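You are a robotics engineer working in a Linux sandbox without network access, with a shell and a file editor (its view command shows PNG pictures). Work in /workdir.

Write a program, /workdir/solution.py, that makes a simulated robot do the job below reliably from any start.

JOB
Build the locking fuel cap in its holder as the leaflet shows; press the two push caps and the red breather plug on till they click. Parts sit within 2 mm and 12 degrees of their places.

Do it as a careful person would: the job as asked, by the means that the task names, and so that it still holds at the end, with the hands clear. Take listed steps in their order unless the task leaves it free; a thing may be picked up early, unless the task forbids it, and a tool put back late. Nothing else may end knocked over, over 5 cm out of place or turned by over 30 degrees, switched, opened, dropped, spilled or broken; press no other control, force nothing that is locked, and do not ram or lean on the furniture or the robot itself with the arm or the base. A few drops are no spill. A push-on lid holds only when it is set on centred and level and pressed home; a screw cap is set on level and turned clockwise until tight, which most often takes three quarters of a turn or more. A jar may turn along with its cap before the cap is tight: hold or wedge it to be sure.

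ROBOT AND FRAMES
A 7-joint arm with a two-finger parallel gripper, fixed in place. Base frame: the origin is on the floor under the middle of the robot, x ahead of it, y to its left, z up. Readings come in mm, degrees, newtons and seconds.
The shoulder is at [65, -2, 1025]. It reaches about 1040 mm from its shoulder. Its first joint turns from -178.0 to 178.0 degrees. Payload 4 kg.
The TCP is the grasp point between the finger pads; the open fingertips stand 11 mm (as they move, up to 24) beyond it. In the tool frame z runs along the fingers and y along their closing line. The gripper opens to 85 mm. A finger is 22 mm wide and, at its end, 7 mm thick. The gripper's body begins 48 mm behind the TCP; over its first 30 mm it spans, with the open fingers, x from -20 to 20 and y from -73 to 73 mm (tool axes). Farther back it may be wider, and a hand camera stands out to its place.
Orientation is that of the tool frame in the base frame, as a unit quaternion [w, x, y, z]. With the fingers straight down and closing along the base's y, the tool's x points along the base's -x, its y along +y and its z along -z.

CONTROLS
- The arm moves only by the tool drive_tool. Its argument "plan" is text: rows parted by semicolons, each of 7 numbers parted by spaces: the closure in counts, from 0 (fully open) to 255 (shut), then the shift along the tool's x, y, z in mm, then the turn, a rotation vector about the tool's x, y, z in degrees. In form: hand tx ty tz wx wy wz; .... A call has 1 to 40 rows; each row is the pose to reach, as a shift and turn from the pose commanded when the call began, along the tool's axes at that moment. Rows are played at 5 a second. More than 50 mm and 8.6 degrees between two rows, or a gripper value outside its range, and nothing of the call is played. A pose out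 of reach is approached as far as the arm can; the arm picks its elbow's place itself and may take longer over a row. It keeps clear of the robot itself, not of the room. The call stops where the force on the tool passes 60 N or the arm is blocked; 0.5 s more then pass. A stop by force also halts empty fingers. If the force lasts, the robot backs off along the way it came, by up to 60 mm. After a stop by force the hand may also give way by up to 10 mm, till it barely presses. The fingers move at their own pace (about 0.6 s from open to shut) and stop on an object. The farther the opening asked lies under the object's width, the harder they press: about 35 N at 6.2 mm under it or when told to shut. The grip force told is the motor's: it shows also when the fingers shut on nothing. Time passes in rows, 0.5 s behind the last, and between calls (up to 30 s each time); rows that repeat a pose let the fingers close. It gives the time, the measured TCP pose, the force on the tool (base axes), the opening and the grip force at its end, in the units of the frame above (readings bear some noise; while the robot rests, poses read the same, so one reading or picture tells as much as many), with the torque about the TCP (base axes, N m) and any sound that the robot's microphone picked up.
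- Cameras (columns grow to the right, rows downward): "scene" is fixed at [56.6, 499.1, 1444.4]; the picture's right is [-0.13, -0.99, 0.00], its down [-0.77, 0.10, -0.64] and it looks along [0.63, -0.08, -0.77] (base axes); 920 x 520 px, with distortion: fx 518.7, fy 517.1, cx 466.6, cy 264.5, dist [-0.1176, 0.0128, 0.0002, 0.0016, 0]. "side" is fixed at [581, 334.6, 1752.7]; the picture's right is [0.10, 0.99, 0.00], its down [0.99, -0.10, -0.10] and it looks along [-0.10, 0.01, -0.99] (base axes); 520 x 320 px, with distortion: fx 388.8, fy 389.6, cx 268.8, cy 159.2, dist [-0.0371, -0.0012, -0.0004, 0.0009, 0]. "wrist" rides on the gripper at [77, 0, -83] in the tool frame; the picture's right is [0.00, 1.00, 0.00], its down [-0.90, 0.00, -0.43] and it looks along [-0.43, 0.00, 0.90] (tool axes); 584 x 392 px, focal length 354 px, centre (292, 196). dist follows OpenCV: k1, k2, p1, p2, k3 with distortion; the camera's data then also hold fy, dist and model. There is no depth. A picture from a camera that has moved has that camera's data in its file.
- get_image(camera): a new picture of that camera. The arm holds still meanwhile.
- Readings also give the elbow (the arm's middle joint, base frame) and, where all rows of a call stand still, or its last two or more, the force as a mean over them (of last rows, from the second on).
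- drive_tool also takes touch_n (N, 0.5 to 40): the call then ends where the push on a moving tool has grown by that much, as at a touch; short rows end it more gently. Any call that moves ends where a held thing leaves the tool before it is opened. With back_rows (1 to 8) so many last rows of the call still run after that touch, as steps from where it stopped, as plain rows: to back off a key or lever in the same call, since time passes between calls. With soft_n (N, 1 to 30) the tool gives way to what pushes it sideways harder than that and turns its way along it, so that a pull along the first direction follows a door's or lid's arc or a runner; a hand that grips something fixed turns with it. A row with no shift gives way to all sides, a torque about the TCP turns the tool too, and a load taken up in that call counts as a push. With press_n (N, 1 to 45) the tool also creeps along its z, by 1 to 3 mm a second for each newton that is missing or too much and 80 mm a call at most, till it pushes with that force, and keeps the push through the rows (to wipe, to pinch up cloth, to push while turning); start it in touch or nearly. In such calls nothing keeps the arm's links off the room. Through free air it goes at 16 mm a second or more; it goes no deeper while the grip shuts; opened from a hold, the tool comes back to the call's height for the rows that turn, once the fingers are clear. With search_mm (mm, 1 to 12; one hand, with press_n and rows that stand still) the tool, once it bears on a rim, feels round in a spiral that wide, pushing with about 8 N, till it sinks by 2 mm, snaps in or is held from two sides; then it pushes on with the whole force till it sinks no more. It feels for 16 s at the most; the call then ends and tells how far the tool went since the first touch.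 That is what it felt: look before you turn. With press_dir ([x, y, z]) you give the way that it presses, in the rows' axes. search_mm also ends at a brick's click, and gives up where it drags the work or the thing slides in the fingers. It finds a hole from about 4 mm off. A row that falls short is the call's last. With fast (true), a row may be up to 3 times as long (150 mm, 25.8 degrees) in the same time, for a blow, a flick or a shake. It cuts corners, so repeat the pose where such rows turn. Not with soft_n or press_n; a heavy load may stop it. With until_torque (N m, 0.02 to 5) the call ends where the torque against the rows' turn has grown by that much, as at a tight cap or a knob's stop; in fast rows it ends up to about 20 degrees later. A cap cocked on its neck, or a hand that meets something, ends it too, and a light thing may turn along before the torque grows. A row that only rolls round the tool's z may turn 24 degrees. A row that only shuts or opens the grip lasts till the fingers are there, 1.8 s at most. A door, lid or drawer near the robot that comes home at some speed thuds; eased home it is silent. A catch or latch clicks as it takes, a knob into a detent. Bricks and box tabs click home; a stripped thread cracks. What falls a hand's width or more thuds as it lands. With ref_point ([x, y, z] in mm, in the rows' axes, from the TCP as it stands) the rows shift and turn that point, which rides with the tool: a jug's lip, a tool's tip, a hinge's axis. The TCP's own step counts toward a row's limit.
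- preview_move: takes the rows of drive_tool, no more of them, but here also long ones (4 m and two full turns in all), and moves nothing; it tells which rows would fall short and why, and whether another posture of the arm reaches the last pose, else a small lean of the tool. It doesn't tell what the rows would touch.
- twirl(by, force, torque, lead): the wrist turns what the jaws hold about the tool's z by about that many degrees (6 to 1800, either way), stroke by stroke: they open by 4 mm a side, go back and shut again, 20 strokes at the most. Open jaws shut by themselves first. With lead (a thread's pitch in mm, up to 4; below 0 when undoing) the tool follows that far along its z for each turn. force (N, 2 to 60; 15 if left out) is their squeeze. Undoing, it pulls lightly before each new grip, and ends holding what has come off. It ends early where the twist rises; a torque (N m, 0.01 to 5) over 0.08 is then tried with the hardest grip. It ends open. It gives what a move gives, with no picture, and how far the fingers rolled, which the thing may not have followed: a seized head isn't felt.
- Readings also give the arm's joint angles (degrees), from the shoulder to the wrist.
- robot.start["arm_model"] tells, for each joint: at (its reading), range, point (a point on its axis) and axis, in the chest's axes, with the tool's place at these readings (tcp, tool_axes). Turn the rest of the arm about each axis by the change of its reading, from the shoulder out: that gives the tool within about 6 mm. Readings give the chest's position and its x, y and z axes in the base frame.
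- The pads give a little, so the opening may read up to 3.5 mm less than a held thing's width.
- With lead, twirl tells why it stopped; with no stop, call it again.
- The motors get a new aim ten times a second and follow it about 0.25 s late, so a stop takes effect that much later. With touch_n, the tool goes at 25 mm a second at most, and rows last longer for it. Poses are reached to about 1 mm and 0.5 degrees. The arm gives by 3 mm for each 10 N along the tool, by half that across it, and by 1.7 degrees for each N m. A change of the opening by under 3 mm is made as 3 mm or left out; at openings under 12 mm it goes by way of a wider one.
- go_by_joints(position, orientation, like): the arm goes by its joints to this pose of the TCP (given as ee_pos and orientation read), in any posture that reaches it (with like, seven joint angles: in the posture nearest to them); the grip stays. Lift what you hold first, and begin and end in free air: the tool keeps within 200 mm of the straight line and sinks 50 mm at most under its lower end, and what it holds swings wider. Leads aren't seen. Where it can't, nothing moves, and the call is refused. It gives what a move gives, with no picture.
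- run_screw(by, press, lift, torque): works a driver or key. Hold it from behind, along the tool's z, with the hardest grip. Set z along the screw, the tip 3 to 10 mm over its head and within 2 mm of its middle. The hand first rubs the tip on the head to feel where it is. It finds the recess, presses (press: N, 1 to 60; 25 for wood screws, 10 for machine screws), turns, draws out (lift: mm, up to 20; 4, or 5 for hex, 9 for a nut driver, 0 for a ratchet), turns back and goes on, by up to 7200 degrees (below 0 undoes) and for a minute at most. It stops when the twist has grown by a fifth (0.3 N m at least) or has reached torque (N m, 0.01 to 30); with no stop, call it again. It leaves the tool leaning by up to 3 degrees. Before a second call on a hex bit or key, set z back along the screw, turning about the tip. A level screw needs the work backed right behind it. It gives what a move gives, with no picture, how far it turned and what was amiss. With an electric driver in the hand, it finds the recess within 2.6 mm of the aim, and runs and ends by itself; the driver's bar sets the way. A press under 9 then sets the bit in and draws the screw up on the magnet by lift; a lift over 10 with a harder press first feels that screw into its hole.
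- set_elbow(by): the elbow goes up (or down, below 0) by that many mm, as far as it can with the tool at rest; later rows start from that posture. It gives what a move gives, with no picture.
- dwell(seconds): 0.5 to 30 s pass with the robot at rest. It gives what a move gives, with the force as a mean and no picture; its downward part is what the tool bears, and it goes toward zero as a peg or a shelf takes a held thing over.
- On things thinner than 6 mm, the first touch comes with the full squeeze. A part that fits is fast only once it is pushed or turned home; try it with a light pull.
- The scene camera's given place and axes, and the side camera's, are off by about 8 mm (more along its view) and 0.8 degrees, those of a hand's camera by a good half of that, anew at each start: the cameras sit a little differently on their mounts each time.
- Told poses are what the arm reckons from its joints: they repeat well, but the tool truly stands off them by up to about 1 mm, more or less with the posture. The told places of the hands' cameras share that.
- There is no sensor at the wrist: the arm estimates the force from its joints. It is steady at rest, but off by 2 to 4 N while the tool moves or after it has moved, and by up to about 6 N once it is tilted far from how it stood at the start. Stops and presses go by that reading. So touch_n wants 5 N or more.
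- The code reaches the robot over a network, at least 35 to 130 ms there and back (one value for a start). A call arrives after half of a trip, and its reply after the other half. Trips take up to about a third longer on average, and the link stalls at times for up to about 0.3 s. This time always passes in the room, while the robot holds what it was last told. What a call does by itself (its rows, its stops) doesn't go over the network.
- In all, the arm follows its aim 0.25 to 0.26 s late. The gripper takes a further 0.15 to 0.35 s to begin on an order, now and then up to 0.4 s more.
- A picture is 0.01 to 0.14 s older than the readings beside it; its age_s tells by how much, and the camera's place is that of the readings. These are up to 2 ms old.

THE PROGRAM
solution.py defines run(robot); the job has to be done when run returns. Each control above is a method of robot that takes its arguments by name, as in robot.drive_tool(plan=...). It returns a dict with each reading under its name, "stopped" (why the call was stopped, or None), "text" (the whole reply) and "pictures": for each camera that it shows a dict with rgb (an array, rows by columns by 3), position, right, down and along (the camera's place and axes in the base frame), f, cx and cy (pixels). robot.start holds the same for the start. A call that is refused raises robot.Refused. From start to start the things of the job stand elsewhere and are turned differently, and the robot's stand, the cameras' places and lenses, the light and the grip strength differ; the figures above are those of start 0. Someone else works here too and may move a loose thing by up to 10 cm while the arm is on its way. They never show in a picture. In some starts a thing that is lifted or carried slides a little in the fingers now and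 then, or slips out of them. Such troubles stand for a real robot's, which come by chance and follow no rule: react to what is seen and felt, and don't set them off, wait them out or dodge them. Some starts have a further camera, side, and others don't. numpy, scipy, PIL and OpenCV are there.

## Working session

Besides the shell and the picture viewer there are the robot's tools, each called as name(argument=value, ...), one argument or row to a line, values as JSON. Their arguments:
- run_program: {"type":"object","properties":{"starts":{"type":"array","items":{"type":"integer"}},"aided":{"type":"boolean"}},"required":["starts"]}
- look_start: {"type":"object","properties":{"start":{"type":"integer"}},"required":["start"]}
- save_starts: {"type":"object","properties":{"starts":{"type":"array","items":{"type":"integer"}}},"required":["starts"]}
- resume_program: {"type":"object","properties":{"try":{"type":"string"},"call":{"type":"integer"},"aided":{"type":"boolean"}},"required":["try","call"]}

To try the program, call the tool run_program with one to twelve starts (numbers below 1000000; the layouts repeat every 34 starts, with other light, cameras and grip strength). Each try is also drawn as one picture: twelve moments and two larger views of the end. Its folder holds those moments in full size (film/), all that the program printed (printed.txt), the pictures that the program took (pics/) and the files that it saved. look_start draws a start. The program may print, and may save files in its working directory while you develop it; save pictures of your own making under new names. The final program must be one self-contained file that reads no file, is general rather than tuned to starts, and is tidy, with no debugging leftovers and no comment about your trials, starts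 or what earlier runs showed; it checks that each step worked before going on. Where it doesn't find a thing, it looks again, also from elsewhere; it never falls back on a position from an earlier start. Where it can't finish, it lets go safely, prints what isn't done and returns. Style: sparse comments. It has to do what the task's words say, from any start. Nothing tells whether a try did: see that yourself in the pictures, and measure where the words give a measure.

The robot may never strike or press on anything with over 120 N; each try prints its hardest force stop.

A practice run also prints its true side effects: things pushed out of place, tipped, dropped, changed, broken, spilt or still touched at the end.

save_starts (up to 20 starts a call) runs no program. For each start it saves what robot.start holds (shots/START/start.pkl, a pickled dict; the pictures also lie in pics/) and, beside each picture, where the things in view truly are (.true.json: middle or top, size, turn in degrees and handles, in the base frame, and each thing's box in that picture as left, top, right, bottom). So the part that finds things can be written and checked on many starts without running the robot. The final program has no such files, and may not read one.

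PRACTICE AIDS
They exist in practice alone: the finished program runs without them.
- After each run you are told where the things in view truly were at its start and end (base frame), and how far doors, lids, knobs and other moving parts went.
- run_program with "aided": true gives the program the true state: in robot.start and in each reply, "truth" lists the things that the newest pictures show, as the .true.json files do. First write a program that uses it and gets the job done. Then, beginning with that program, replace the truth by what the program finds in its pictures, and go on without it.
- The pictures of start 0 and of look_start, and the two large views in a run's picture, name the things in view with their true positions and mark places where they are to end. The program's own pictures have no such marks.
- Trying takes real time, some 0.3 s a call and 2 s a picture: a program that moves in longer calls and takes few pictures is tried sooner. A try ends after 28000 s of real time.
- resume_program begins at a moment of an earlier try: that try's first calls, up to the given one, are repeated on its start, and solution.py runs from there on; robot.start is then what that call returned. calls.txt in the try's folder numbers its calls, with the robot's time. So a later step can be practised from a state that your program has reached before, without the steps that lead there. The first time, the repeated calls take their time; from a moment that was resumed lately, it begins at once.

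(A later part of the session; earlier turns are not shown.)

```bash
cd /workdir && cat src/d_view.py src/e_arm.py src/f_eye.py
```

```text
class View:
    """A picture of the hand camera, with the camera's and the tool's pose."""

    def __init__(self, picture, width):
        self.told = pose(picture["position"])
        u, _, v = np.linalg.svd(np.c_[picture["right"], picture["down"], picture["along"]])
        self.told[:3, :3] = u @ v
        self.cam = self.tool = self.told
        self.f, self.centre = picture["f"], np.array([picture["cx"], picture["cy"]]) - 0.5
        self.rgb = picture["rgb"]
        self.size = np.array(self.rgb.shape[1::-1])
        self.fingers = fingers_shape(width)
        self.image = cv2.GaussianBlur(np.sqrt(self.rgb.astype(np.float32) + 6) * 16, (0, 0), 0.7)
        r, g, b = np.moveaxis(np.log((self.image / 16) ** 2 + 2), 2, 0)
        self.tone = np.dstack([r - g, b - g, (r + g + b) / 3])
        gx, gy = (cv2.Sobel(self.image, cv2.CV_32F, *d, scale=0.125) for d in ((1, 0), (0, 1)))
        power = (gx * gx + gy * gy).sum(2)
        self.noise = max(2.5 * np.sqrt(np.percentile(power, 35)), 2.0)
        # Edge directions as doubled angles, so that the sign of an edge doesn't count.
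        self.grain = np.dstack([(gx * gx - gy * gy).sum(2), 2 * (gx * gy).sum(2)]) / (power + self.noise ** 2)[..., None]
        self.grain = self.grain.astype(np.float32)

    @property
    def eye(self):
        return self.cam[:3, 3]

    def project(self, points):
        q = apply(inv(self.cam), points)
        return q[..., :2] / np.maximum(q[..., 2:], 1e-3) * self.f + self.centre

    def at_height(self, pixels, z):
        q = (np.asarray(pixels, float) - self.centre) / self.f
        way = q @ self.cam[:3, :2].T + self.cam[:3, 2]
        return self.eye + way * ((z - self.eye[2]) / np.minimum(way[..., 2], -1e-3))[..., None]

    def shows(self, points, others=(), border=3):
        uv = self.project(points)
        seen = ((uv > border) & (uv < self.size - 1 - border)).all(-1)
        for shape, T in [(self.fingers, self.tool), *others]:
            if seen.any():
                seen[seen] = ~shape.hides(apply(inv(T), points[seen]), apply(inv(T), self.eye))
        return seen

    def tones(self, points):
        """Log colours at the points that show: red and blue against green, and brightness."""
        seen = self.shows(points)
        col, row = self.project(points[seen]).round().astype(int).T
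        return seen, self.tone[row, col].astype(float)

    def focused(self, kind, white, known):
        """A copy in which the edges of known things don't count, nor much those away from the kind's colour."""
        expected, view = np.zeros_like(self.grain), copy.copy(self)
        uv, normal = self.draw(self.edges(Group(known), np.eye(4)), np.eye(4))
        for pixel, way in zip(uv.round().astype(int).tolist(), doubled(normal).tolist()):
            cv2.circle(expected, pixel, 2, way, -1)
        tone = self.tone - np.r_[white, 0]
        tone[..., 2] -= cv2.GaussianBlur(tone[..., 2], (0, 0), 25)
        weight = 0.3 + 0.7 * cv2.dilate(cv2.blur(kind.likeness(tone), (3, 3)), np.ones((9, 9)))
        if kind.emblems:
            marked = np.any([tinted(cv2.blur(tone[..., :2], (3, 3)), tint) for _, tint in kind.emblems], 0)
            weight *= 0.3 + 0.7 * (cv2.distanceTransform(np.uint8(~marked), cv2.DIST_L2, 3) < 30)
        novel = self.grain - expected * np.maximum((self.grain * expected).sum(2), 0)[..., None]
        view.grain = (novel * weight[..., None]).astype(np.float32)
        return view

    def edges(self, shape, T, others=()):
        """The model's edges that show here, in the model's frame."""
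        lines = shape.edges(apply(inv(T), self.eye))
        lines = lines[self.shows(apply(T, lines[:, :3]), others)]
        way = apply(inv(T), self.eye) - lines[:, :3]
        return lines[norm(np.cross(way, lines[:, 3:])) > 0.25 * norm(way)]

    def draw(self, lines, T):
        """Pixels of the edges and the normals across them."""
        uv = self.project(apply(T, lines[:, :3]))
        along = self.project(apply(T, lines[:, :3] + 0.1 * lines[:, 3:])) - uv
        return uv, along[:, ::-1] * [-1, 1] / np.maximum(norm(along), 1e-9)[:, None]

    def nearest_edges(self, uv, normal, reach):
        """For each pixel, the offset of the picture's edge along the normal, and its weight."""
        steps = np.arange(-int(6 * reach + 5), int(6 * reach + 5) + 1) / 3
        profile = sample(self.image, uv[:, None] + normal[:, None] * steps[:, None], cv2.INTER_CUBIC)
        slope, steps = norm(profile[:, 4:] - profile[:, :-4]) * 0.75, steps[2:-2]
        left, mid, right = slope[:, :-2], slope[:, 1:-1], slope[:, 2:]
        merit = np.sqrt(mid) * ((mid >= left) & (mid > right)) * np.exp(-0.5 * (steps[1:-1] / reach) ** 2)
        at = np.arange(len(uv)), merit.argmax(1)
        left, mid, right = left[at], mid[at], right[at]
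        offset = steps[1:-1][at[1]] + np.clip((left - right) / np.minimum(left - 2 * mid + right, -1e-6), -1, 1) / 6
        return offset, (merit[at] > 0) * mid ** 2 / (mid ** 2 + 4 * self.noise ** 2)

    def agreement(self, lines, T):
        """How well the picture's edges run along the model's, from -1 to 1."""
        if len(lines) < 12:
            return 0.0
        uv, normal = self.draw(lines, T)
        return float((sample(self.grain, uv[:, None])[:, 0] * doubled(normal)).sum(1).mean())

    def variety(self, shape, T):
        """Near 0 where the model's edges all run one way, so that any straight edge would suit them."""
        normal = self.draw(self.edges(shape, T), T)[1]
        return 1 - norm(doubled(normal).sum(0) / max(len(normal), 1))

    def pull(self, points, normal):
        """Pixels along the normals for each mm that the points move."""
        q = apply(inv(self.cam), points)
        return np.c_[normal, -(normal * q[:, :2]).sum(1) / q[:, 2]] * self.f / q[:, 2:] @ self.cam[:3, :3].T


def sample(image, uv, how=cv2.INTER_LINEAR):
    return cv2.remap(image, uv.astype(np.float32), None, how, borderMode=cv2.BORDER_REPLICATE)


def tinted(tints, tint):
    return tints @ tint > 0.45 * tint @ tint


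def doubled(normal):
    return np.c_[normal[:, 0] ** 2 - normal[:, 1] ** 2, 2 * normal[:, 0] * normal[:, 1]]


def search(view, shape, poses, radius, others=()):
    """Slides each pose level by up to radius to where it suits the picture; the best come first."""
    found = []
    for T in poses:
        lines = view.edges(shape, T, others)
        if len(lines) < 12:
            continue
        uv, normal = view.draw(lines, T)
        middle = apply(T, lines[:, :3].mean(0))
        reach = int(radius * view.f / norm(middle - view.eye)) + 1
        low = np.floor(uv.min(0)).astype(int) - 1
        size = np.ceil(uv.max(0)).astype(int) + 2 - low
        stamp = np.zeros((size[1], size[0], 2), np.float32)
        cell = np.round(uv - low).astype(int)
        np.add.at(stamp, (cell[:, 1], cell[:, 0]), doubled(normal) / len(uv))
        window = cv2.warpAffine(view.grain, np.c_[np.eye(2), reach - low], tuple(map(int, size + 2 * reach)))
        _, score, _, at = cv2.minMaxLoc(cv2.matchTemplate(window, stamp, cv2.TM_CCORR))
        found.append((score, moved(T, view.at_height(view.project(middle) + at - reach, middle[2]) - middle)))
    return sorted(found, key=lambda item: -item[0])


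def search_twice(views, shape, poses, radius):
    """Searches in the first view, then slides the best poses along its sight till they suit the second."""
    found = []
    for score, T in search(views[0], shape, poses, radius)[:40 + len(poses) // 10]:
        lines, way = views[1].edges(shape, T), T[:3, 3] - views[0].eye
        score *= views[0].variety(shape, T) * views[1].variety(shape, T)
        depths = (moved(T, way / norm(way) * by) for by in np.arange(-12, 12, 0.8))
        found.append(best_of((P, score * views[1].agreement(lines, P)) for P in depths))
    return [T for T, _ in sorted(found, key=lambda item: -item[1])]


def solve(rows, misses, weights, slack, drift, reach):
    """A robust least-squares step; drift is how far the unknowns already are from their prior."""
    step = np.zeros(len(slack))
    for _ in range(4):
        w = weights / (1 + (2.5 * (misses - rows @ step) / reach) ** 2)
        step = np.linalg.solve(rows.T @ (rows * w[:, None]) + np.diag(1 / slack ** 2),
                               rows.T @ (w * misses) - drift / slack ** 2)
    return step


def nudged(T, step, axes=np.eye(3)):
    """The pose shifted, and turned about its own origin, along these axes."""
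    return placed(pose(turn=axes @ step[3:]) @ T, T[:3, 3] + axes @ step[:3])


def slopes(view, lines, T, reach, axes=np.eye(3)):
    """How the edges' pixels follow a nudge of the pose, how far they miss, and their weights."""
    uv, normal = view.draw(lines, T)
    points = apply(T, lines[:, :3])
    pull = view.pull(points, normal)
    rows = np.c_[pull @ axes, np.radians(np.cross(points - T[:3, 3], pull) @ axes)]
    return (rows, *view.nearest_edges(uv, normal, reach))


NARROW, WIDE = (2.5, 1.5, 1.2, 0.9, 0.9), (6, 4, 2.5, 1.5, 1.2, 0.9, 0.9)


def fit(views, shape, prior, slack, others=(), axes=np.eye(3), reaches=NARROW):
    """The pose that lays the model's edges on the pictures', and how well they agree."""
    slack, drift, T = np.array(slack, float), np.zeros(6), prior
    for k, reach in enumerate(reaches):
        if k % 2 == 0 and k < len(reaches) - 1:
            seen = [(view, view.edges(shape, T, others)) for view in views]
            seen = [(view, lines) for view, lines in seen if len(lines) >= 12]
        if not seen:
            return prior, 0.0
        data = zip(*(slopes(view, lines, T, reach, axes) for view, lines in seen))
        drift += solve(*map(np.concatenate, data), slack, drift, reach)
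        T = nudged(prior, drift, axes)
    return T, np.mean([view.agreement(lines, T) for view, lines in seen])


def best_of(fits):
    return max(fits, key=lambda item: item[1], default=(None, 0.0))


DOWN = spin(Y, 180)


def hand_pose(at, yaw, lean=(0, 0, 0)):
    """The tool pointing down, turned by yaw, then swung by the level rotation vector lean."""
    return pose(at, lean) @ spin(Z, yaw) @ DOWN


def yaw_and_lean(T):
    axis = np.cross(-Z, T[:3, 2])
    lean = axis / max(norm(axis), 1e-9) * angle_between(-Z, T[:3, 2])
    return yaw_of(pose(turn=-lean) @ T @ DOWN), lean


class Arm:
    """Drives the tool to poses in the base frame and keeps track of what was commanded."""

    def __init__(self, robot):
        self.robot, self.closure, self.clicks = robot, 0, 0
        self.read(robot.start)
        self.aim = self.now
        model = robot.start["arm_model"]
        joints = np.array(model["point"]) + robot.start["chest position"]
        self.base = np.r_[joints[0, :2], joints[1, 2]]
        self.upper, self.fore = norm(joints[3] - joints[1]), norm(joints[5] - joints[3])
        self.hand = norm(np.add(model["tcp"], robot.start["chest position"]) - joints[5])

    def read(self, reply):
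        w, x, y, z = reply["orientation"]
        self.reply, self.width = reply, reply["gripper_width"]
        self.now = pose(reply["ee_pos"], Rotation.from_quat([x, y, z, w]).as_rotvec(degrees=True))
        heard = [line for line in reply.get("text", "").splitlines() if line.startswith("heard")]
        self.clicks += any("snap" in line or "click" in line for line in heard)

    @property
    def mishap(self):
        return "a part slipped out" if "left the tool" in (self.reply["stopped"] or "") else "the arm was stopped"

    def outward(self, at):
        return np.r_[(at - self.base)[:2], 0] / norm((at - self.base)[:2])

    def posture(self, T):
        """With the elbow up: the reach to spare, the wrist's bend and the hand's roll at this pose."""
        to_wrist = T[:3, 3] - self.hand * T[:3, 2] - self.base
        span, out = norm(to_wrist), np.r_[to_wrist[:2], 0] / norm(to_wrist[:2])
        sag = np.arccos(np.clip((span ** 2 + self.fore ** 2 - self.upper ** 2) / (2 * span * self.fore), -1, 1))
        pitch = np.arctan2(to_wrist[2], to_wrist @ out) - sag
        fore = out * np.cos(pitch) + Z * np.sin(pitch)
        hinge = np.cross(fore, T[:3, 2])
        bend = angle_between(fore, T[:3, 2]) * np.sign(hinge @ np.cross(Z, out))
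        return self.upper + self.fore - span, bend, heading([-hinge @ T[:3, 1], hinge @ T[:3, 0]])

    def reaches(self, T, spare=10):
        left, bend, roll = self.posture(T)
        return spare < left < 370 and 22 < bend < 110 and abs(roll) < 165

    def play(self, poses, **how):
        """Plays the poses as rows; False if the call ended early."""
        for k in range(0, len(poses), 40):
            rows = [inv(self.aim) @ T for T in poses[k:k + 40]]
            plan = ";".join("%d %.2f %.2f %.2f %.3f %.3f %.3f" % (self.closure, *T[:3, 3], *turn_of(T)) for T in rows)
            self.read(self.robot.drive_tool(plan=plan, **how))
            self.aim = poses[k:k + 40][-1]
            if self.reply["stopped"] or "out of reach" in self.reply["text"]:
                self.aim = self.now
                return False
        return True

    def line(self, start, end, step):
        """Rows from start to end that keep the wrist's roll inside its range."""
        (yaw0, lean0), (yaw1, lean1) = yaw_and_lean(start), yaw_and_lean(end)
        roll0, roll1 = self.posture(start)[2], self.posture(end)[2]
        if start is self.aim:
            roll0 += 360 * round((self.reply["joint angles"][6] - roll0) / 360)
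        if abs(roll1 - roll0) > 340:
            roll1 = roll0
        turn = roll1 - roll0 + wrap(yaw1 - yaw0 - roll1 + roll0)
        way = end[:3, 3] - start[:3, 3]
        n = int(max(norm(way) / step, (abs(turn) + norm(lean1 - lean0)) / 8.3)) + 1
        return [hand_pose(start[:3, 3] + way * t, yaw0 + turn * t, lean0 + (lean1 - lean0) * t)
                for t in np.arange(1, n + 1) / n]

    def follow(self, poses, step=45.0):
        """Goes through the poses in free air."""
        rows = []
        for start, end in zip([self.aim] + poses, poses):
            rows += self.line(start, end, step)
        done = self.play(rows)
        miss = inv(self.aim) @ self.now
        trust = 1.0 if norm(miss[:3, 3]) > 1.8 or norm(turn_of(miss)) > 0.8 else 0.3
        self.aim = self.aim @ pose(miss[:3, 3] * trust, turn_of(miss) * trust)
        return done

    def slide(self, by, step=10.0, **how):
        n = int(norm(np.asarray(by, float)) / step) + 1
        return self.play([moved(self.aim, np.multiply(by, (k + 1) / n)) for k in range(n)], **how)

    def lift(self, by):
        """Rises straight up, also after a stop on the way."""
        goal = self.now[2, 3] + by
        for _ in range(2):
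            if self.slide(Z * (goal - self.aim[2, 3]), 8):
                break

    def grip(self, width):
        self.closure = int(np.clip(round(255 - 3 * width), 0, 255))
        self.play([self.aim] * 2)

    def push(self, force, by=np.zeros(3), **how):
        """Presses straight down from where the tool is, going sideways by so much meanwhile."""
        self.play([moved(self.aim, by * k / 7) for k in range(8)], press_n=force, press_dir=(-self.aim[2, :3]).tolist(), **how)
        self.aim = self.now

    def unwind(self, azimuth):
        """Brings the arm into its plain posture, elbow up, high over the bench at this bearing."""
        T = hand_pose(self.base + apply(spin(Z, azimuth), (520, 0, 35)), azimuth - 90)
        x, y, z, w = Rotation.from_matrix(T[:3, :3]).as_quat()
        try:
            self.read(self.robot.go_by_joints(position=T[:3, 3].tolist(), orientation=[w, x, y, z],
                                              like=[azimuth, 20, 0, 85, 0, 80, 90]))
            self.aim = self.now
        except self.robot.Refused:
            self.follow([T])


class Eye:
    """The hand camera: takes views, and learns how it truly sits on the hand."""

    def __init__(self, arm):
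        self.arm, self.fault, self.mounts = arm, np.eye(4), []
        self.look()

    def look(self):
        view = View(self.arm.robot.get_image(camera="wrist")["pictures"]["wrist"], self.arm.width)
        self.mounts.append(inv(self.arm.now) @ view.told)
        self.mount = pose(np.median([T[:3, 3] for T in self.mounts], 0), np.median([turn_of(T) for T in self.mounts], 0))
        view.cam, view.tool = view.told @ self.fault, view.told @ inv(self.mount)
        return view

    def viewpoint(self, at, distance, yaw, tilt=0, lean=(0, 0, 0)):
        """The tool pose that shows this point in the picture's middle at this distance."""
        T = hand_pose((0, 0, 0), yaw, lean) @ spin(Y, tilt)
        return placed(T, at - apply(T @ self.mount @ self.fault, Z * distance))

    def sight_fingertips(self, views):
        """The point between the fully open fingertips, in the camera's frame."""
        tip, edges = fingertip(OPEN), Shape()
        for y in (-OPEN / 2, OPEN / 2):
            edges.line((-7, y, tip), (7, y, tip))
        slack, drift = np.array([0.01, 5, 5, 0.01, 0.01, 0.01]), np.zeros(6)
        for reach in (9, 9, *WIDE):
            data = zip(*(slopes(view, np.vstack(edges.lines), view.tool @ pose(drift[:3]), reach, view.tool[:3, :3])
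                         for view in views))
            drift += solve(*map(np.concatenate, data), slack, drift, reach)
        return apply(inv(self.mount @ self.fault), drift[:3] + Z * tip)

    def calibrate(self, sightings, holder, tips=None):
        """Sightings are views with the holder's pose in the camera's frame. Gives the holder's pose."""
        def misses(x):
            fault = pose(x[:3], x[3:6])
            out = [x[:3] / (4, 4, 8), x[3:6] / 0.4]
            if tips is not None:
                out.append((apply(self.mount @ fault, tips) - Z * fingertip(OPEN))[1:] / 0.15)
            for view, seen in sightings:
                reckoned = inv(view.told @ fault) @ pose(x[6:9], Z * x[9])
                far = max(norm(seen[:3, 3]) / 200, 1)
                out.append((apply(reckoned, 12 * Z) - apply(seen, 12 * Z)) / (0.25 * far, 0.25 * far, 0.4 * far ** 2))
                out.append(turn_of(inv(reckoned) @ seen) / (0.8, 0.8, 0.2))
            return np.concatenate(out)
        best = least_squares(misses, np.r_[np.zeros(6), holder[:3, 3], yaw_of(holder)], loss="soft_l1")
        self.fault = pose(best.x[:3], best.x[3:6])
        for view, _ in sightings:
            view.cam = view.told @ self.fault
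        return pose(best.x[6:9], Z * best.x[9])


def sight_holder(view, guess, depth, turn, radius):
    """The holder's pose in a view, where its distance, turn and place are this uncertain."""
    way = guess[:3, 3] - view.eye
    steps = np.arange(-int(50 * depth / norm(way)), int(50 * depth / norm(way)) + 1) / 50
    poses = [moved(guess, way * s) @ spin(Z, a) for s in steps for a in np.arange(-turn, turn + 1, 2)]
    fits = [fit([view], HOLDER, T, (3, 3, 3, 0.3, 0.3, 1)) for _, T in search(view, HOLDER, poses, radius)[:3]]
    return best_of(fits)


def peaks(response, apart, least):
    """Pixels of the local maxima, strongest first."""
    row, col = np.nonzero((response >= cv2.dilate(response, np.ones((int(apart) | 1,) * 2))) & (response > least))
    return np.c_[col, row][np.argsort(-response[row, col])]


def roundness(view, radii):
    """For each pixel, how well circles of these radii round it suit the picture's edges."""
    half = int(max(radii)) + 3
    offset = np.mgrid[-half:half + 1, -half:half + 1][::-1].reshape(2, -1).T
    weight = sum(np.maximum(1 - abs(norm(offset) - r), 0) for r in radii)
    stamp = doubled(offset / np.maximum(norm(offset), 1)[:, None]) * (weight / weight.sum())[:, None]
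    stamp = stamp.reshape(2 * half + 1, -1, 2)
    return sum(cv2.filter2D(view.grain[..., k], -1, stamp[..., k], borderType=cv2.BORDER_CONSTANT) for k in (0, 1))


def busyness(view, radius):
    """For each pixel, how much of its surroundings is edges that run in different directions."""
    grain = view.grain * norm(view.grain)[..., None]
    mean = cv2.GaussianBlur(np.dstack([grain, norm(grain)]), (0, 0), radius)
    return mean[..., 2] - norm(mean[..., :2])


def spot_holder(view):
    """The holder's pose in a view from straight above, at any distance: a pale ring on a green plate."""
    rings = []
    for distance in np.geomspace(220, 700, 40):
        response = roundness(view, view.f / distance * np.array([44, 39.5]))
        for pixel in peaks(response, 30, 0.25)[:4]:
            at = view.at_height(pixel, view.eye[2] - distance)
            ring, plate = view.tones(at + circle(42, 0, 32))[1], view.tones(at + circle(49, -8, 32))[1]
            if len(ring) > 24 and len(plate) > 24:
                contrast = plate - np.median(ring, 0)
                green = (norm(contrast[:, :2] - GREEN) < 0.12) & (contrast[:, 2] < -0.2)
                rings.append((response[pixel[1], pixel[0]] * green.mean(), at - 16 * Z))
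    fits = []
    for score, at in sorted(rings, key=lambda item: -item[0])[:3]:
        if score > 0.1:
            found = search(view, HOLDER, [pose(at, Z * yaw) for yaw in range(-90, 90, 3)], 4)
            fits += [sight_holder(view, T, 16, 2, 4) for _, T in found[:1]]
    return best_of(fits)
```

```bash
cd /workdir && cat src/g_scene.py
```

```text
class Part:
    def __init__(self, kind, T, score=0.0):
        self.kind, self.T, self.score = kind, T, score

    @property
    def middle(self):
        return apply(self.T, self.kind.middle)

    @property
    def points(self):
        return apply(self.T, self.kind.hull)

    @property
    def tilt(self):
        return angle_between(self.T[:3, 2], Z)


class Block:
    """An obstacle: the upright convex prism round some points."""

    def __init__(self, points, T=np.eye(4)):
        points = apply(T, points)
        self.ways = apply(spin(Z, yaw_of(T)), circle(1, 0, 24))[:, :2].T
        self.reach, self.top = (points[:, :2] @ self.ways).max(0), points[:, 2].max()
        self.centre = points[:, :2].mean(0)
        self.radius = 1.01 * norm(points[:, :2] - self.centre).max()

    def rise(self, points, margin):
        near = (points[:, :2] @ self.ways - self.reach).max(1) < margin
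        return (self.top - points[near, 2]).max(initial=-np.inf)


class Chart:
    """The views' colours laid out on a level plane round the holder."""
    CELL, CELLS = 3.0, 400

    def __init__(self, views, scene, height):
        steps = (np.arange(self.CELLS) - self.CELLS // 2) * self.CELL
        self.points = np.dstack([*np.meshgrid(steps, steps), np.full((self.CELLS,) * 2, height)]) + scene.holder[:3, 3]
        self.tones, nearest = np.full(self.points.shape, np.nan), np.full(self.points.shape[:2], np.inf)
        for view in views:
            seen, tones = view.tones(self.points)
            on_bench = norm(tones[:, :2] - scene.bench_tint) < 0.08
            if on_bench.any():
                distance = norm(self.points[seen] - view.eye)
                tones = tones - np.r_[scene.white, np.median(tones[on_bench, 2])]
                self.tones[seen] = np.where((distance < nearest[seen])[:, None], tones, self.tones[seen])
                nearest[seen] = np.minimum(distance, nearest[seen])

    def match(self, mask, stamp, yaws):
        """The pose at which a stamp, a function of x and y, agrees best with the mask."""
        signs = np.where(np.isnan(self.tones[..., 0]), 0, mask * 2 - 1).astype(np.float32)
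        y, x = np.mgrid[-78:79, -78:79] * self.CELL
        found = []
        for yaw in yaws:
            c, s = np.cos(np.radians(yaw)), np.sin(np.radians(yaw))
            kernel = stamp(c * x + s * y, c * y - s * x)
            kernel = np.where(kernel > 0, 0.5 / (kernel > 0).sum(), 0.5 * kernel / (kernel < 0).sum())
            _, score, _, (col, row) = cv2.minMaxLoc(cv2.filter2D(signs, -1, kernel, borderType=cv2.BORDER_CONSTANT))
            found.append((score, pose(self.points[row, col], Z * yaw)))
        return max(found, key=lambda item: item[0])


def board_stamp(x, y):
    out = np.maximum(abs(x), abs(y)) - 95
    return np.where(abs(out) < 18, -np.sign(out), 0)


def leaflet_stamp(x, y):
    out = np.maximum(-x, abs(y) - 210)
    return np.where((out < 15) & (x < 15), -np.sign(out), 0)


class Scene:
    """What stands on the bench."""

    def __init__(self, holder, views):
        self.holder, self.bench = holder, holder[2, 3]
        self.white, self.bench_tint = (np.median(np.vstack([view.tones(apply(holder, ring))[1] for view in views]), 0)[:2]
                                       for ring in (circle(42, 16.7, 40), circle(90, 0, 40)))
        self.leaflet, self.outline, self.furniture, self.loose, self.decoys = None, None, [], [], []
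        self.flats, self.rng = [(holder, (61, 45), PLATE_TOP)], np.random.default_rng(0)
        self.shell, self.assembly = holder @ shift(z=PLATE_TOP), [(SHELL, np.eye(4))]

    @property
    def built(self):
        return [(HOLDER, self.holder)] + [(shape, self.shell @ T) for shape, T in self.assembly]

    def screens(self, part, margin=0):
        """What may hide some of this part, if it is within the margin of its pose."""
        near = [other for other in self.loose if other is not part and norm(other.middle - part.middle) < 80 + margin]
        boards = [(BOARD, T) for T, _, _ in self.flats[1:] if abs(apply(inv(T), part.middle)[:2]).max() < 130 + margin]
        work = self.built if norm(part.middle - self.shell[:3, 3]) < 110 + margin else []
        return [(other.kind.shape, other.T) for other in near] + boards + work

    def find_furniture(self, views):
        """The bench's outline, the leaflet and the boards."""
        chart = Chart(views, self, 0)
        tint, light = chart.tones[..., :2], chart.tones[..., 2]
        bare = (norm(tint + self.white - self.bench_tint) < 0.07) & (abs(light) < 0.4)
        bare = cv2.morphologyEx(bare.astype(np.uint8), cv2.MORPH_OPEN, np.ones((9, 9))) > 0
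        self.outline = cv2.convexHull(chart.points[bare][:, :2].astype(np.float32))
        away = round(heading(self.holder[:3, 3]))
        score, T = chart.match((norm(tint) < 0.09) & (light > 0.05), leaflet_stamp, range(away - 90, away + 90))
        self.leaflet = T if score > 0.3 else None
        chart = Chart(views, self, BOARD_TOP)
        wood, self.flats = norm(chart.tones[..., :2] - WOOD) < 0.13, self.flats[:1]
        for _ in range(2):
            score, T = chart.match(wood, board_stamp, np.arange(0, 90, 1.5))
            if score > 0.4:
                T, _ = fit(views, BOARD, moved(T, -BOARD_TOP * Z), (2, 2, 0.01, 0.01, 0.01, 1))
                self.flats.append((T, (95, 95), BOARD_TOP))
                wood &= abs(apply(inv(T), chart.points)[..., :2]).max(-1) > 100
        self.furniture = [Block(BOARD.lumps[0], T) for T, _, _ in self.flats[1:]]
        for z in range(0, 265, 24) if self.leaflet is not None else ():
            self.furniture.append(Block([(x, y, z + 24) for x in (z * 139 / 265, 190) for y in (-225, 225)], self.leaflet))

    def obstacles(self, but=None):
        """A function that tells how far points must rise to pass, by a margin, all things but this part."""
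        blocks = self.furniture + [Block(lump, T) for shape, T in self.built for lump in shape.lumps]
        blocks += [Block(part.kind.hull, part.T) for part in self.loose if part is not but]
        centres, radii, tops = (np.array(values) for values in zip(*((b.centre, b.radius, b.top) for b in blocks)))

        def rise(points, margin):
            near = cdist(centres, points[:, :2]) < radii[:, None] + margin
            bounds, most = tops - np.where(near, points[:, 2], np.inf).min(1), self.bench - points[:, 2].min()
            for k in np.argsort(-bounds):
                if bounds[k] <= most:
                    break
                most = max(most, blocks[k].rise(points, margin))
            return most
        return rise

    def note(self, part):
        """Lists a loose part, and the pedestal if it lies on one."""
        self.loose.append(part)
        if part.kind.large and part.tilt < 3 and abs(part.T[2, 3] - self.bench - PEDESTAL_TOP) < 1:
            tiers = [(15, 0)] if part.kind.radius < 22 else [(25.4, 0), (21, 2.5)]
            self.furniture += [Block(circle(r, top, 24), part.T) for r, top in tiers]

    def inside(self, at):
        """How far this place lies from the bench's edge."""
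        return cv2.pointPolygonTest(self.outline, (float(at[0]), float(at[1])), True)

    def ground(self, at):
        """The height of the flat top at this place."""
        return self.bench + max([top * (abs(apply(inv(T), at)[:2]) < half).all() for T, half, top in self.flats])

    def levels(self, at, kind):
        """The heights at which a part might rest at about this place."""
        if kind.large and any(norm(abs(apply(inv(T), at)[:2]) - 50) < 14 for T, _, _ in self.flats[1:]):
            return [self.bench + PEDESTAL_TOP]
        return sorted({self.ground(at + step) for step in circle(11, 0, 8)})

    def has_room(self, kind, T, share):
        """Whether at most this share of the part would be inside the work or the bench."""
        points = apply(T, np.vstack([kind.hull[::4], kind.core])) + 1.2 * Z
        work = self.built if norm((T - self.shell)[:3, 3]) < 70 else []
        return np.any([points[:, 2] < self.bench, *(shape.holds(apply(inv(P), points)) for shape, P in work)], 0).mean() <= share

    def suits(self, kind, inner, outer):
        """How well the inner tones, among the outer ones, suit the kind. The thin spring takes on the bench's tint."""
        neutrals = [self.white, self.bench_tint] if kind is SPRING else [self.white]
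        return np.max([kind.likeness(inner - np.r_[tint, np.median(outer[:, 2])]) for tint in neutrals], 0)

    def likeness(self, views, kind, T):
        """How well the colour at this pose suits the kind, about 1 at best; 0 where there is no room for it."""
        found = []
        for view in views if self.has_room(kind, T, 0.12) else ():
            inner = view.tones(kind.spots(T))[1]
            outer = view.tones(apply(T, kind.middle) + circle(kind.radius + 7, 0))[1]
            if len(inner) > 7 and len(outer) > 3:
                found.append(self.suits(kind, np.median(inner, 0), outer))
        return np.mean(found) * (1 + 0.2 * self.emblems(views, kind, T)) if found else 0.0

    def emblems(self, views, kind, T):
        return sum(self.colour_share(views, T, *emblem) > 0.15 for emblem in kind.emblems)

    def has_colour(self, view, kind, at):
        """Whether anything close to this point has the kind's colour."""
        disc = np.vstack([circle(r, kind.core[0, 2]) for r in norm(kind.core[0, :2]) + np.arange(-3, 4, 1.5)])
        inner, outer = view.tones(at + disc)[1], view.tones(at + circle(kind.radius + 9, 0))[1]
        return len(outer) > 3 and (self.suits(kind, inner, outer) > 0.5).sum() > 6

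    def recognise(self, views, kind, at, radius, others=(), tries=8, enough=1.0):
        """The resting pose near this point on a flat top that suits the views best."""
        best = Part(kind, pose(at))
        for poses in kind.resting_poses(at):
            for match, T in search(views[0], kind.shape, poses, radius, others)[:tries]:
                twin = any(shape is kind.shape and norm((P - T)[:3, 3]) < 8 for shape, P in others)
                if match > 0.15 and not twin and self.likeness(views, kind, T) > 0.2:
                    T, agreement = fit(views, kind.shape, T, (2, 2, 0.01, 0.01, 0.01, 6 if poses[1:] else 0.01), others)
                    best = max(best, Part(kind, T, agreement * self.likeness(views, kind, T)), key=lambda part: part.score)
            if best.score > enough:
                break
        return best

    def seeds(self, views, large):
        """Places where the views from straight above show a round or a small thing."""
        found, screens = [], [(LEAFLET, self.leaflet)] if self.leaflet is not None else []
        bolts = apply(self.holder, np.c_[BOLTS, np.full(4, PLATE_TOP)])
        for view in views:
            scale = view.f / (view.eye[2] - self.bench - 15)
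            if large:
                pixels = peaks(np.max([roundness(view, [r * scale]) for r in (20.6, 21.5, 22.5)], 0), 20 * scale, 0.5)
            else:
                pixels = peaks(busyness(view, 6 * scale), 14 * scale, 0.27)
            for pixel in pixels:
                at = view.at_height(pixel, self.ground(view.at_height(pixel, self.bench + 15)) + 8)
                plain = norm(view.project(bolts) - pixel).min() > 7 * scale and 48 < norm(at - self.holder[:3, 3]) < 540
                if plain and self.inside(at) > 12 and view.shows(at + circle(8, 0), screens).all():
                    found.append((norm(at - view.eye), at))
        places = []
        for _, at in sorted(found, key=lambda item: item[0]):
            if all(norm(at - other) > 8 for other in places):
                places.append(at)
        return places

    def find_parts(self, views, wanted):
        """Adds the wanted kinds of parts, one for each entry, as far as the views show them. Gives the rest."""
        wanted, seeds = list(wanted), {large: self.seeds(views, large) for large in (True, False)}
        for kinds in ((PLATE, GASKET, SPRING, BODY, COVER), (PLUG, LATCH, CAM, CAP), (BARREL,)):
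            found = []
            for at in seeds[kinds[0].large]:
                near = sorted((view for view in views if view.shows(at + circle(12, 0)).all()),
                              key=lambda view: norm(view.eye - at))[:2]
                for z in self.levels(at, kinds[0]) if near and not self.taken(at, 4) else ():
                    place = near[0].at_height(near[0].project(at), z + 8) - 8 * Z
                    found += [self.recognise(near, kind, place, 8, tries=2, enough=0.55) for kind in kinds
                              if kind in wanted and self.has_colour(near[0], kind, place)]
            for part in sorted(found, key=lambda part: -self.credit(part)):
                if self.credit(part) > 0.15 and part.kind in wanted and not self.taken(part.middle, part.kind.radius - 2):
                    wanted.remove(part.kind)
                    self.loose.append(part)
        return wanted

    def credit(self, part):
        """A find's score, lessened at a board's corner and where a close look showed nothing before."""
        corners = np.vstack([apply(T, np.c_[CORNERS * half, np.full(4, top)]) for T, half, top in self.flats])
        doubts = sum(kind is part.kind and norm((at - part.middle)[:2]) < 12 for kind, at in self.decoys)
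        return part.score * 0.4 ** doubts * (0.6 if norm((corners - part.middle)[:, :2]).min() < 11 else 1)

    def taken(self, at, radius, but=None):
        return any(norm((part.middle - at)[:2]) < part.kind.radius + radius for part in self.loose if part is not but)

    def credible(self, found, least, but=None):
        """Whether a find shows well enough, and isn't a known part taken for another."""
        apart = all(norm((found.middle - part.middle)[:2]) > 8 for part in self.loose if part is not but)
        return apart and found.score > (0.5 if self.taken(found.middle, -2, but) else least)

    def examine(self, views, part):
        """The part as two close views show it: on a flat top in any attitude, or leaning on something."""
        kind, others = part.kind, self.screens(part)
        levels = {*self.levels(part.middle, kind), *(self.ground(part.middle + step) for step in circle(20, 0, 8))}
        best = max((self.recognise(views, kind, np.r_[part.middle[:2], z], 18, others) for z in levels),
                   key=lambda found: found.score)
        if best.score > 0.8 or best.score < 0.1:
            return best
        leaning = self.hunt(views, kind, best.middle, 12, 10, others)
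        turned = angle_between(leaning.T[:3, 2], best.T[:3, 2])
        apart = turned > 4 or abs(leaning.middle[2] - best.middle[2]) > 1.5
        return leaning if apart and leaning.score > best.score + 0.07 else best

    def examine_seat(self, views, kind, seat, depth):
        """The part as it shows on its way into this seat."""
        self.measure_shell(views, [(kind.shape, self.shell @ seat)])
        slack = (1, 1, 1.5, 2, 2, 3 if kind.period else 0.01)
        poses = [seat @ shift(z=z) for z in np.arange(0, depth + 2, 3)] + kind.traps * (kind is SPRING)
        fits = [fit(views, kind.shape, self.shell @ T, slack, self.built) for T in poses]
        T, agreement = max(fits, key=lambda item: item[1] - 0.005 * item[0][2, 3])
        return Part(kind, T, agreement * (kind.mark is None or self.colour_share(views, T, *kind.mark) > 0.15))

    def colour_share(self, views, T, points, tint):
        """The share of these points of a part that show this tint."""
        tints = np.vstack([view.tones(apply(T, points))[1][:, :2] for view in views]) - self.white
        return tinted(tints, tint).sum() / max(len(tints), 1)

    def over_shell(self, at):
        return norm((at - self.shell[:3, 3])[:2]) < 46

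    def hunt(self, views, kind, at, radius, height, others, effort=1):
        """The part within radius of this point and height of its level, where it may be tipped any way."""
        rng, centre, best = self.rng, shift(*kind.middle), []
        focused = [view.focused(kind, self.white, others) for view in views]
        places = at + Z * rng.uniform(-height, height, ((200 + 10 * int(radius)) * effort, 1))
        reach, steepness = radius, min(effort, 2.5)
        for spread, fresh in ((0, 30), (14, 15), (9, 8), (6, 0), (4, 0)):
            poses = best + [T @ centre @ pose(turn=rng.normal(0, spread, 3)) @ spin(Z, yaw) @ inv(centre)
                            for T in best for yaw in np.r_[np.zeros(7), rng.uniform(0, 360, 3)]]
            poses += [kind.random_pose(place, rng.uniform(1, steepness), rng) for place in places]
            poses += [self.shell @ T for T in kind.traps if spread > 10 and self.over_shell(at)]
            best = [T for T in search_twice(focused, kind.shape, poses, reach)
                    if norm((apply(T, kind.middle) - at)[:2]) < radius + 5 and self.has_room(kind, T, 0.25)]
            best = sorted(best[:25], key=lambda T: -self.emblems(views, kind, T))[:10]
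            reach, places = 5, [apply(T, kind.middle) for T in best] * fresh * effort
        found = [Part(kind, pose(at))]
        for T in best:
            T, _ = fit(views, kind.shape, T, (2, 2, 2, 5, 5, 5 if kind.period else 0.01), others, T[:3, :3])
            first, second = (max(view.agreement(view.edges(kind.shape, T, others), T), 0) for view in views)
            found.append(Part(kind, T, np.sqrt(first * second) * self.likeness(views, kind, T)))
        return max(found, key=lambda part: part.score)

    def set_right(self, view, others):
        """Corrects the view's pose by the holder in it."""
        T, _ = fit([view], HOLDER, self.holder, (0.7, 0.7, 0.2, 0.05, 0.05, 0.2), [*self.built[1:], *others])
        view.cam, view.tool = (self.holder @ inv(T) @ P for P in (view.cam, view.tool))

    def shell_lifted(self, view, others):
        self.set_right(view, others)
        group = Group(self.assembly)
        fits = [fit([view], group, moved(self.shell, Z * z), (0.5, 0.5, 0.5, 1, 1, 2), others) for z in (0, 4, 8)]
        return any(T[2, 3] > self.shell[2, 3] + 2.5 and agreement > fits[0][1] + 0.03 for T, agreement in fits)

    def measure_shell(self, views, others=()):
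        """Measures the shell, which has some play in the holder."""
        for view in views:
            self.set_right(view, others)
        group = Group(self.assembly)
        seen = [(view, view.edges(group, self.shell, others)) for view in views]
        turned = max((self.shell @ spin(Z, turn) for turn in range(-20, 21, 2)),
                     key=lambda T: sum(view.agreement(lines, T) for view, lines in seen))
        fits = [fit(views, group, T, (0.5, 0.5, 0.01, 0.01, 0.01, 2), others) for T in (self.shell, turned)]
        self.shell = fits[int(fits[1][1] > fits[0][1] + 0.01)][0]

    def shell_in(self, view, others):
        """Where the shell is by this view alone."""
        whole = Group([(shape, inv(self.shell) @ T) for shape, T in self.built])
        return fit([view], whole, self.shell, (0.7, 0.7, 0.2, 0.01, 0.01, 0.2), others)
```

```bash
cd /workdir && cat src/h_hand.py
```

```text
class Trouble(Exception):
    """Something didn't go as planned, and may be tried again."""


class Failure(Exception):
    """The job can't go on."""


def fingertips_at(yaw, tilt, along, width):
    """The tool pose that puts the fingertips' edge, that far along it, on the origin."""
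    return spin(Z, yaw) @ DOWN @ spin(Y, tilt) @ shift(-along, 0, -fingertip(width))


class Grasp:
    """The tool's pose T on a part whose pose is frame. The part is put down upright, or else turned by swing."""

    def __init__(self, kind, frame, T, grip, cost, swing=None):
        self.kind, self.frame, self.T, self.grip, self.cost, self.swing = kind, frame, T, grip, cost, swing
        self.width, self.give, self.opening = grip.width, grip.high - grip.low, OPEN

    @property
    def held(self):
        return inv(self.T) @ self.frame


def standing_grasps(part, grips, offsets=(0,)):
    """Grasps on a part that stands or leans. A tilted hand takes it near the fingertips' lower corner."""
    for grip in grips:
        turns = [0] if part.kind.period else range(0, 360 if grip.offset else 180, 15)
        frames = [part.T @ spin(Z, turn) for turn in turns]
        ways = [(tilt, np.clip(-tilt / 2, -6, 6)) for tilt in grip.tilts if tilt] + [(0, along) for along in offsets]
        for frame, yaw, (tilt, along) in itertools.product(frames, grip.yaws, ways):
            T = frame @ pose((grip.offset, 0, grip.low), Y * grip.roll) @ fingertips_at(yaw, tilt, along, grip.width)
            cost = (abs(tilt) or abs(along) * 2) + abs(wrap(yaw - grip.yaws[0], 180)) / 10
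            yield Grasp(part.kind, frame, T, grip, cost + grip.roll)


def righting_grasps(part):
    """Grasps for a swing that stands a lying part up, lays an upturned one down, or tips a large one over."""
    kind, ground, finals = part.kind, part.points[:, 2].min(), (70, 65)
    if part.tilt < 135:
        at = np.r_[apply(part.T, np.minimum(kind.middle, 10))[:2], max(ground + 2.5, part.middle[2] - 6)]
        ways = itertools.product([heading(part.T[:3, 2]) + 180], [-5.5], (-15, -10, -5, 0))
    elif kind.large:
        at, finals = np.r_[part.middle[:2], ground + 9], (76, 72)
        ways = itertools.product(range(0, 360, 15), [3], [-40])
    else:
        at = np.r_[part.middle[:2], ground + 4]
        ways = itertools.product([heading(part.T[:3, 0]) + 180] if kind.period else range(0, 360, 15), [-3.5], (-20, -10, 0))
    for (yaw, along, tilt), final in itertools.product(ways, finals):
        width = np.ptp(part.points @ apply(spin(Z, yaw), Y))
        T = moved(fingertips_at(yaw, tilt, along, width), at)
        yield Grasp(kind, part.T, T, Grip(width, 0, 2.5, least=min(width, 2 * kind.radius)), 90 - final + tilt, final - tilt)


def shifting_grasps(part):
    """Grasps that only carry a part away from what hems it in. Taken askew, it turns in the fingers."""
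    kind, axes, points = part.kind, part.T[:3, :3], part.points
    waist = kind.hull[norm(kind.hull[:, :2]) > kind.radius - 0.3, 2]
    heights = waist.min() + np.ptp(waist) * np.array([0.5] if kind.large else [0.5, 0.25, 0.75])
    first = heading(axes[:, 0 if abs(axes[2, 2]) > 0.9 else 2])
    for yaw, roll in itertools.product(first + np.arange(0, 360, 15), (0, -12, 12, -25, 25)):
        frame = spin(Z, yaw) @ spin(X, roll)
        span, (x, y, z) = points @ frame[:3, 1], abs(frame[:3, 1] @ axes)
        skew = np.degrees(np.arccos(min(max(y if kind is LATCH else np.hypot(x, y), z * (not kind.large)), 1)))
        if kind.large and skew > 13:
            continue
        grip = Grip(np.ptp(span), 0, 6 if z > 0.9 or kind is LATCH else 2.5, least=None if kind.large else min(kind.height, 2 * kind.radius))
        for height in heights[:3 if z < 0.35 else 1]:
            at = apply(part.T, (kind.middle[0], 0, height))
            at += frame[:3, 1] * (span.min() + grip.width / 2 - at @ frame[:3, 1])
            for tilt, along in itertools.product((0, -15, 15, -30, 30, -45, 45), (0, -5, 5, -8, 8, -10, 10)):
                T = placed(frame, at) @ fingertips_at(0, tilt, along, grip.width) @ shift(z=4)
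                cost = skew + abs(roll) + abs(tilt) / 3 + along ** 2 * (0.3 + skew / 60) + abs(height - heights[0])
                yield Grasp(kind, part.T, T, grip, cost, 0)


class Hand:
    """Plans free poses and ways for the hand among the things on the bench."""

    def __init__(self, arm, eye, scene):
        self.arm, self.eye, self.scene, self.failed = arm, eye, scene, []

    def awkwardness(self, T):
        spare, bend, roll = self.arm.posture(T)
        turn = abs(roll - self.arm.posture(self.arm.aim)[2])
        return turn / 60 + abs(roll) / 40 + abs(bend - 70) / 15 + 100 / max(spare, 5) + 100 * (not self.arm.reaches(T))

    def travel(self, goal, load=np.zeros((0, 3))):
        """Goes to the pose over all things, with the points of a load in the tool's frame."""
        arm, rise, routes = self.arm, self.scene.obstacles(), []
        points, direct = np.vstack([hand_points(arm.width), load]), [arm.aim] + arm.line(arm.aim, goal, 40)
        floor = self.scene.bench + (20 if len(load) else 46)
        for inward in (0, 30, 70, 120, 200):
            bulge = inward * np.sqrt(abs(np.sin(np.linspace(0, np.pi, len(direct)))))
            rows = [moved(T, -arm.outward(T[:3, 3]) * by) for T, by in zip(direct, bulge)]
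            needs = [max(rise(p, 15) + 8, floor - p[:, 2].min(), 0) for p in (apply(T, points) for T in rows)]
            rows = [moved(T, Z * max(needs[max(k - 1, 0):k + 2])) for k, T in enumerate(rows)]
            routes.append((sum(not arm.reaches(T, 3) for T in rows) * 100 + max(needs) + inward / 5, rows))
        if not arm.follow(min(routes, key=lambda route: route[0])[1] + [goal]):
            raise Trouble(arm.mishap)

    def look_twice(self, at, whim=0):
        """Two close views of this point: from above, then more from another side. With whim, from other places."""
        self.arm.grip(OPEN)
        rise, points, options, views = self.scene.obstacles(), hand_points(OPEN), [], []
        for lean, tilt, yaw in itertools.product((0, 15, 30, 45), (0, -20), range(0, 360, 30)):
            for distance in (155, 185, 230):
                T = self.eye.viewpoint(at, distance, yaw, tilt, np.cross(self.arm.outward(at), Z) * lean)
                if self.arm.reaches(T, 15) and rise(apply(T, points), 12) < -12:
                    options.append((T, (T @ self.eye.mount)[:3, 2], distance / 5 + lean / 10 + whim * self.scene.rng.random()))
                    break
        for steep in (25, 45):
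            def cost(option):
                T, way, base = option
                apart = min([angle_between(way, view.cam[:3, 2]) for view in views] + [45])
                return base + abs(angle_between(way, -Z) - steep) / 2 - apart + self.awkwardness(T)
            if not options:
                raise Trouble("there is no free place to look from")
            self.travel(min(options, key=cost)[0])
            views.append(self.eye.look())
        return views

    def feasible(self, part, grasps):
        """Those of the grasps that are in reach and free, raised and opened to suit, the easiest first."""
        rise, found = self.scene.obstacles(but=part), []
        for grasp in sorted(grasps, key=lambda grasp: grasp.cost):
            if sum(other.cost < grasp.cost for other in found) >= 8:
                break
            if not (self.arm.reaches(grasp.T) and self.arm.reaches(moved(grasp.T, 50 * Z), 4)):
                continue
            options = []
            for risk, gap, margin in ((45, 4, 0.5), (30, 6, 1), (12, 10, 2), (3, 14, 3), (0, 14, 7)):
                gap = min(gap, grasp.grip.gap)
                points = np.vstack([hand_points(grasp.width), hand_points(grasp.width + gap)])
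                margins = np.where(points[:, 2] < -40, 15, margin)
                lift = max(rise(apply(grasp.T, points), margins) + grasp.grip.air, 0)
                if lift > grasp.give:
                    break
                options.append((risk + 20 * lift / grasp.give, lift, gap))
            if options:
                cost, lift, gap = min(options)
                grasp.T, grasp.opening, grasp.give = moved(grasp.T, Z * lift), grasp.width + gap, grasp.give - lift
                failures = sum(norm((T - grasp.T)[:3, 3]) < 10 and abs(T[:3, 1] @ grasp.T[:3, 1]) > 0.9 for T in self.failed)
                grasp.cost += cost + self.awkwardness(grasp.T) + 25 * failures
                found.append(grasp)
        return sorted(found, key=lambda grasp: grasp.cost)

    def seat_for(self, grasp, seats):
        """The easiest of these equal seats, in the shell's frame, for a part held so; None if there is none."""
        rise, points, found = self.scene.obstacles(), hand_points(grasp.width + 5), []
        for seat in seats:
            T = self.scene.shell @ seat @ inv(grasp.held)
            above = moved(T, 60 * Z)
            if self.arm.reaches(T) and self.arm.reaches(above) and rise(apply(above, points), 8) < 5:
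                found.append((self.awkwardness(T), seat))
        return min(found, key=lambda item: item[0], default=(0, None))[1]

    def landing(self, grasp, part=None):
        """A free tool pose that puts the part down on the bare bench; None if there is none."""
        scene, kind = self.scene, grasp.kind
        attitude = inv(grasp.held) if grasp.swing is None else grasp.T @ spin(Y, grasp.swing)
        rise, points = scene.obstacles(but=part), np.vstack([hand_points(grasp.width + gap) for gap in (0, grasp.grip.gap)])
        spots = [np.r_[self.arm.base[:2] + way[:2] * out, scene.bench] for way in circle(1, 0, 150) for out in range(420, 670, 20)]
        spots = [at for at in spots if scene.inside(at) > kind.radius + 40 and rise(at[None], kind.radius + 35) <= 0]
        for at in sorted(spots, key=lambda at: norm(at - self.arm.now[:3, 3]) + abs(norm((at - self.arm.base)[:2]) - 550))[:60]:
            found = []
            for yaw in range(0, 360, 15):
                T = moved(kind.grounded(spin(Z, yaw) @ attitude @ grasp.held), at) @ inv(grasp.held)
                lift = max(rise(apply(T, points), 15), 0)
                if lift < (9 if kind.large else 3) and self.arm.reaches(T, 30) and self.arm.reaches(moved(T, 70 * Z)):
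                    sequels = righting_grasps(Part(kind, T @ grasp.held)) if grasp.swing == 0 else ()
                    cost = self.awkwardness(T) + min((self.awkwardness(sequel.T) for sequel in sequels), default=0)
                    found.append((cost, moved(T, Z * lift)))
            if found:
                return min(found, key=lambda item: item[0])[1]
        return None
```

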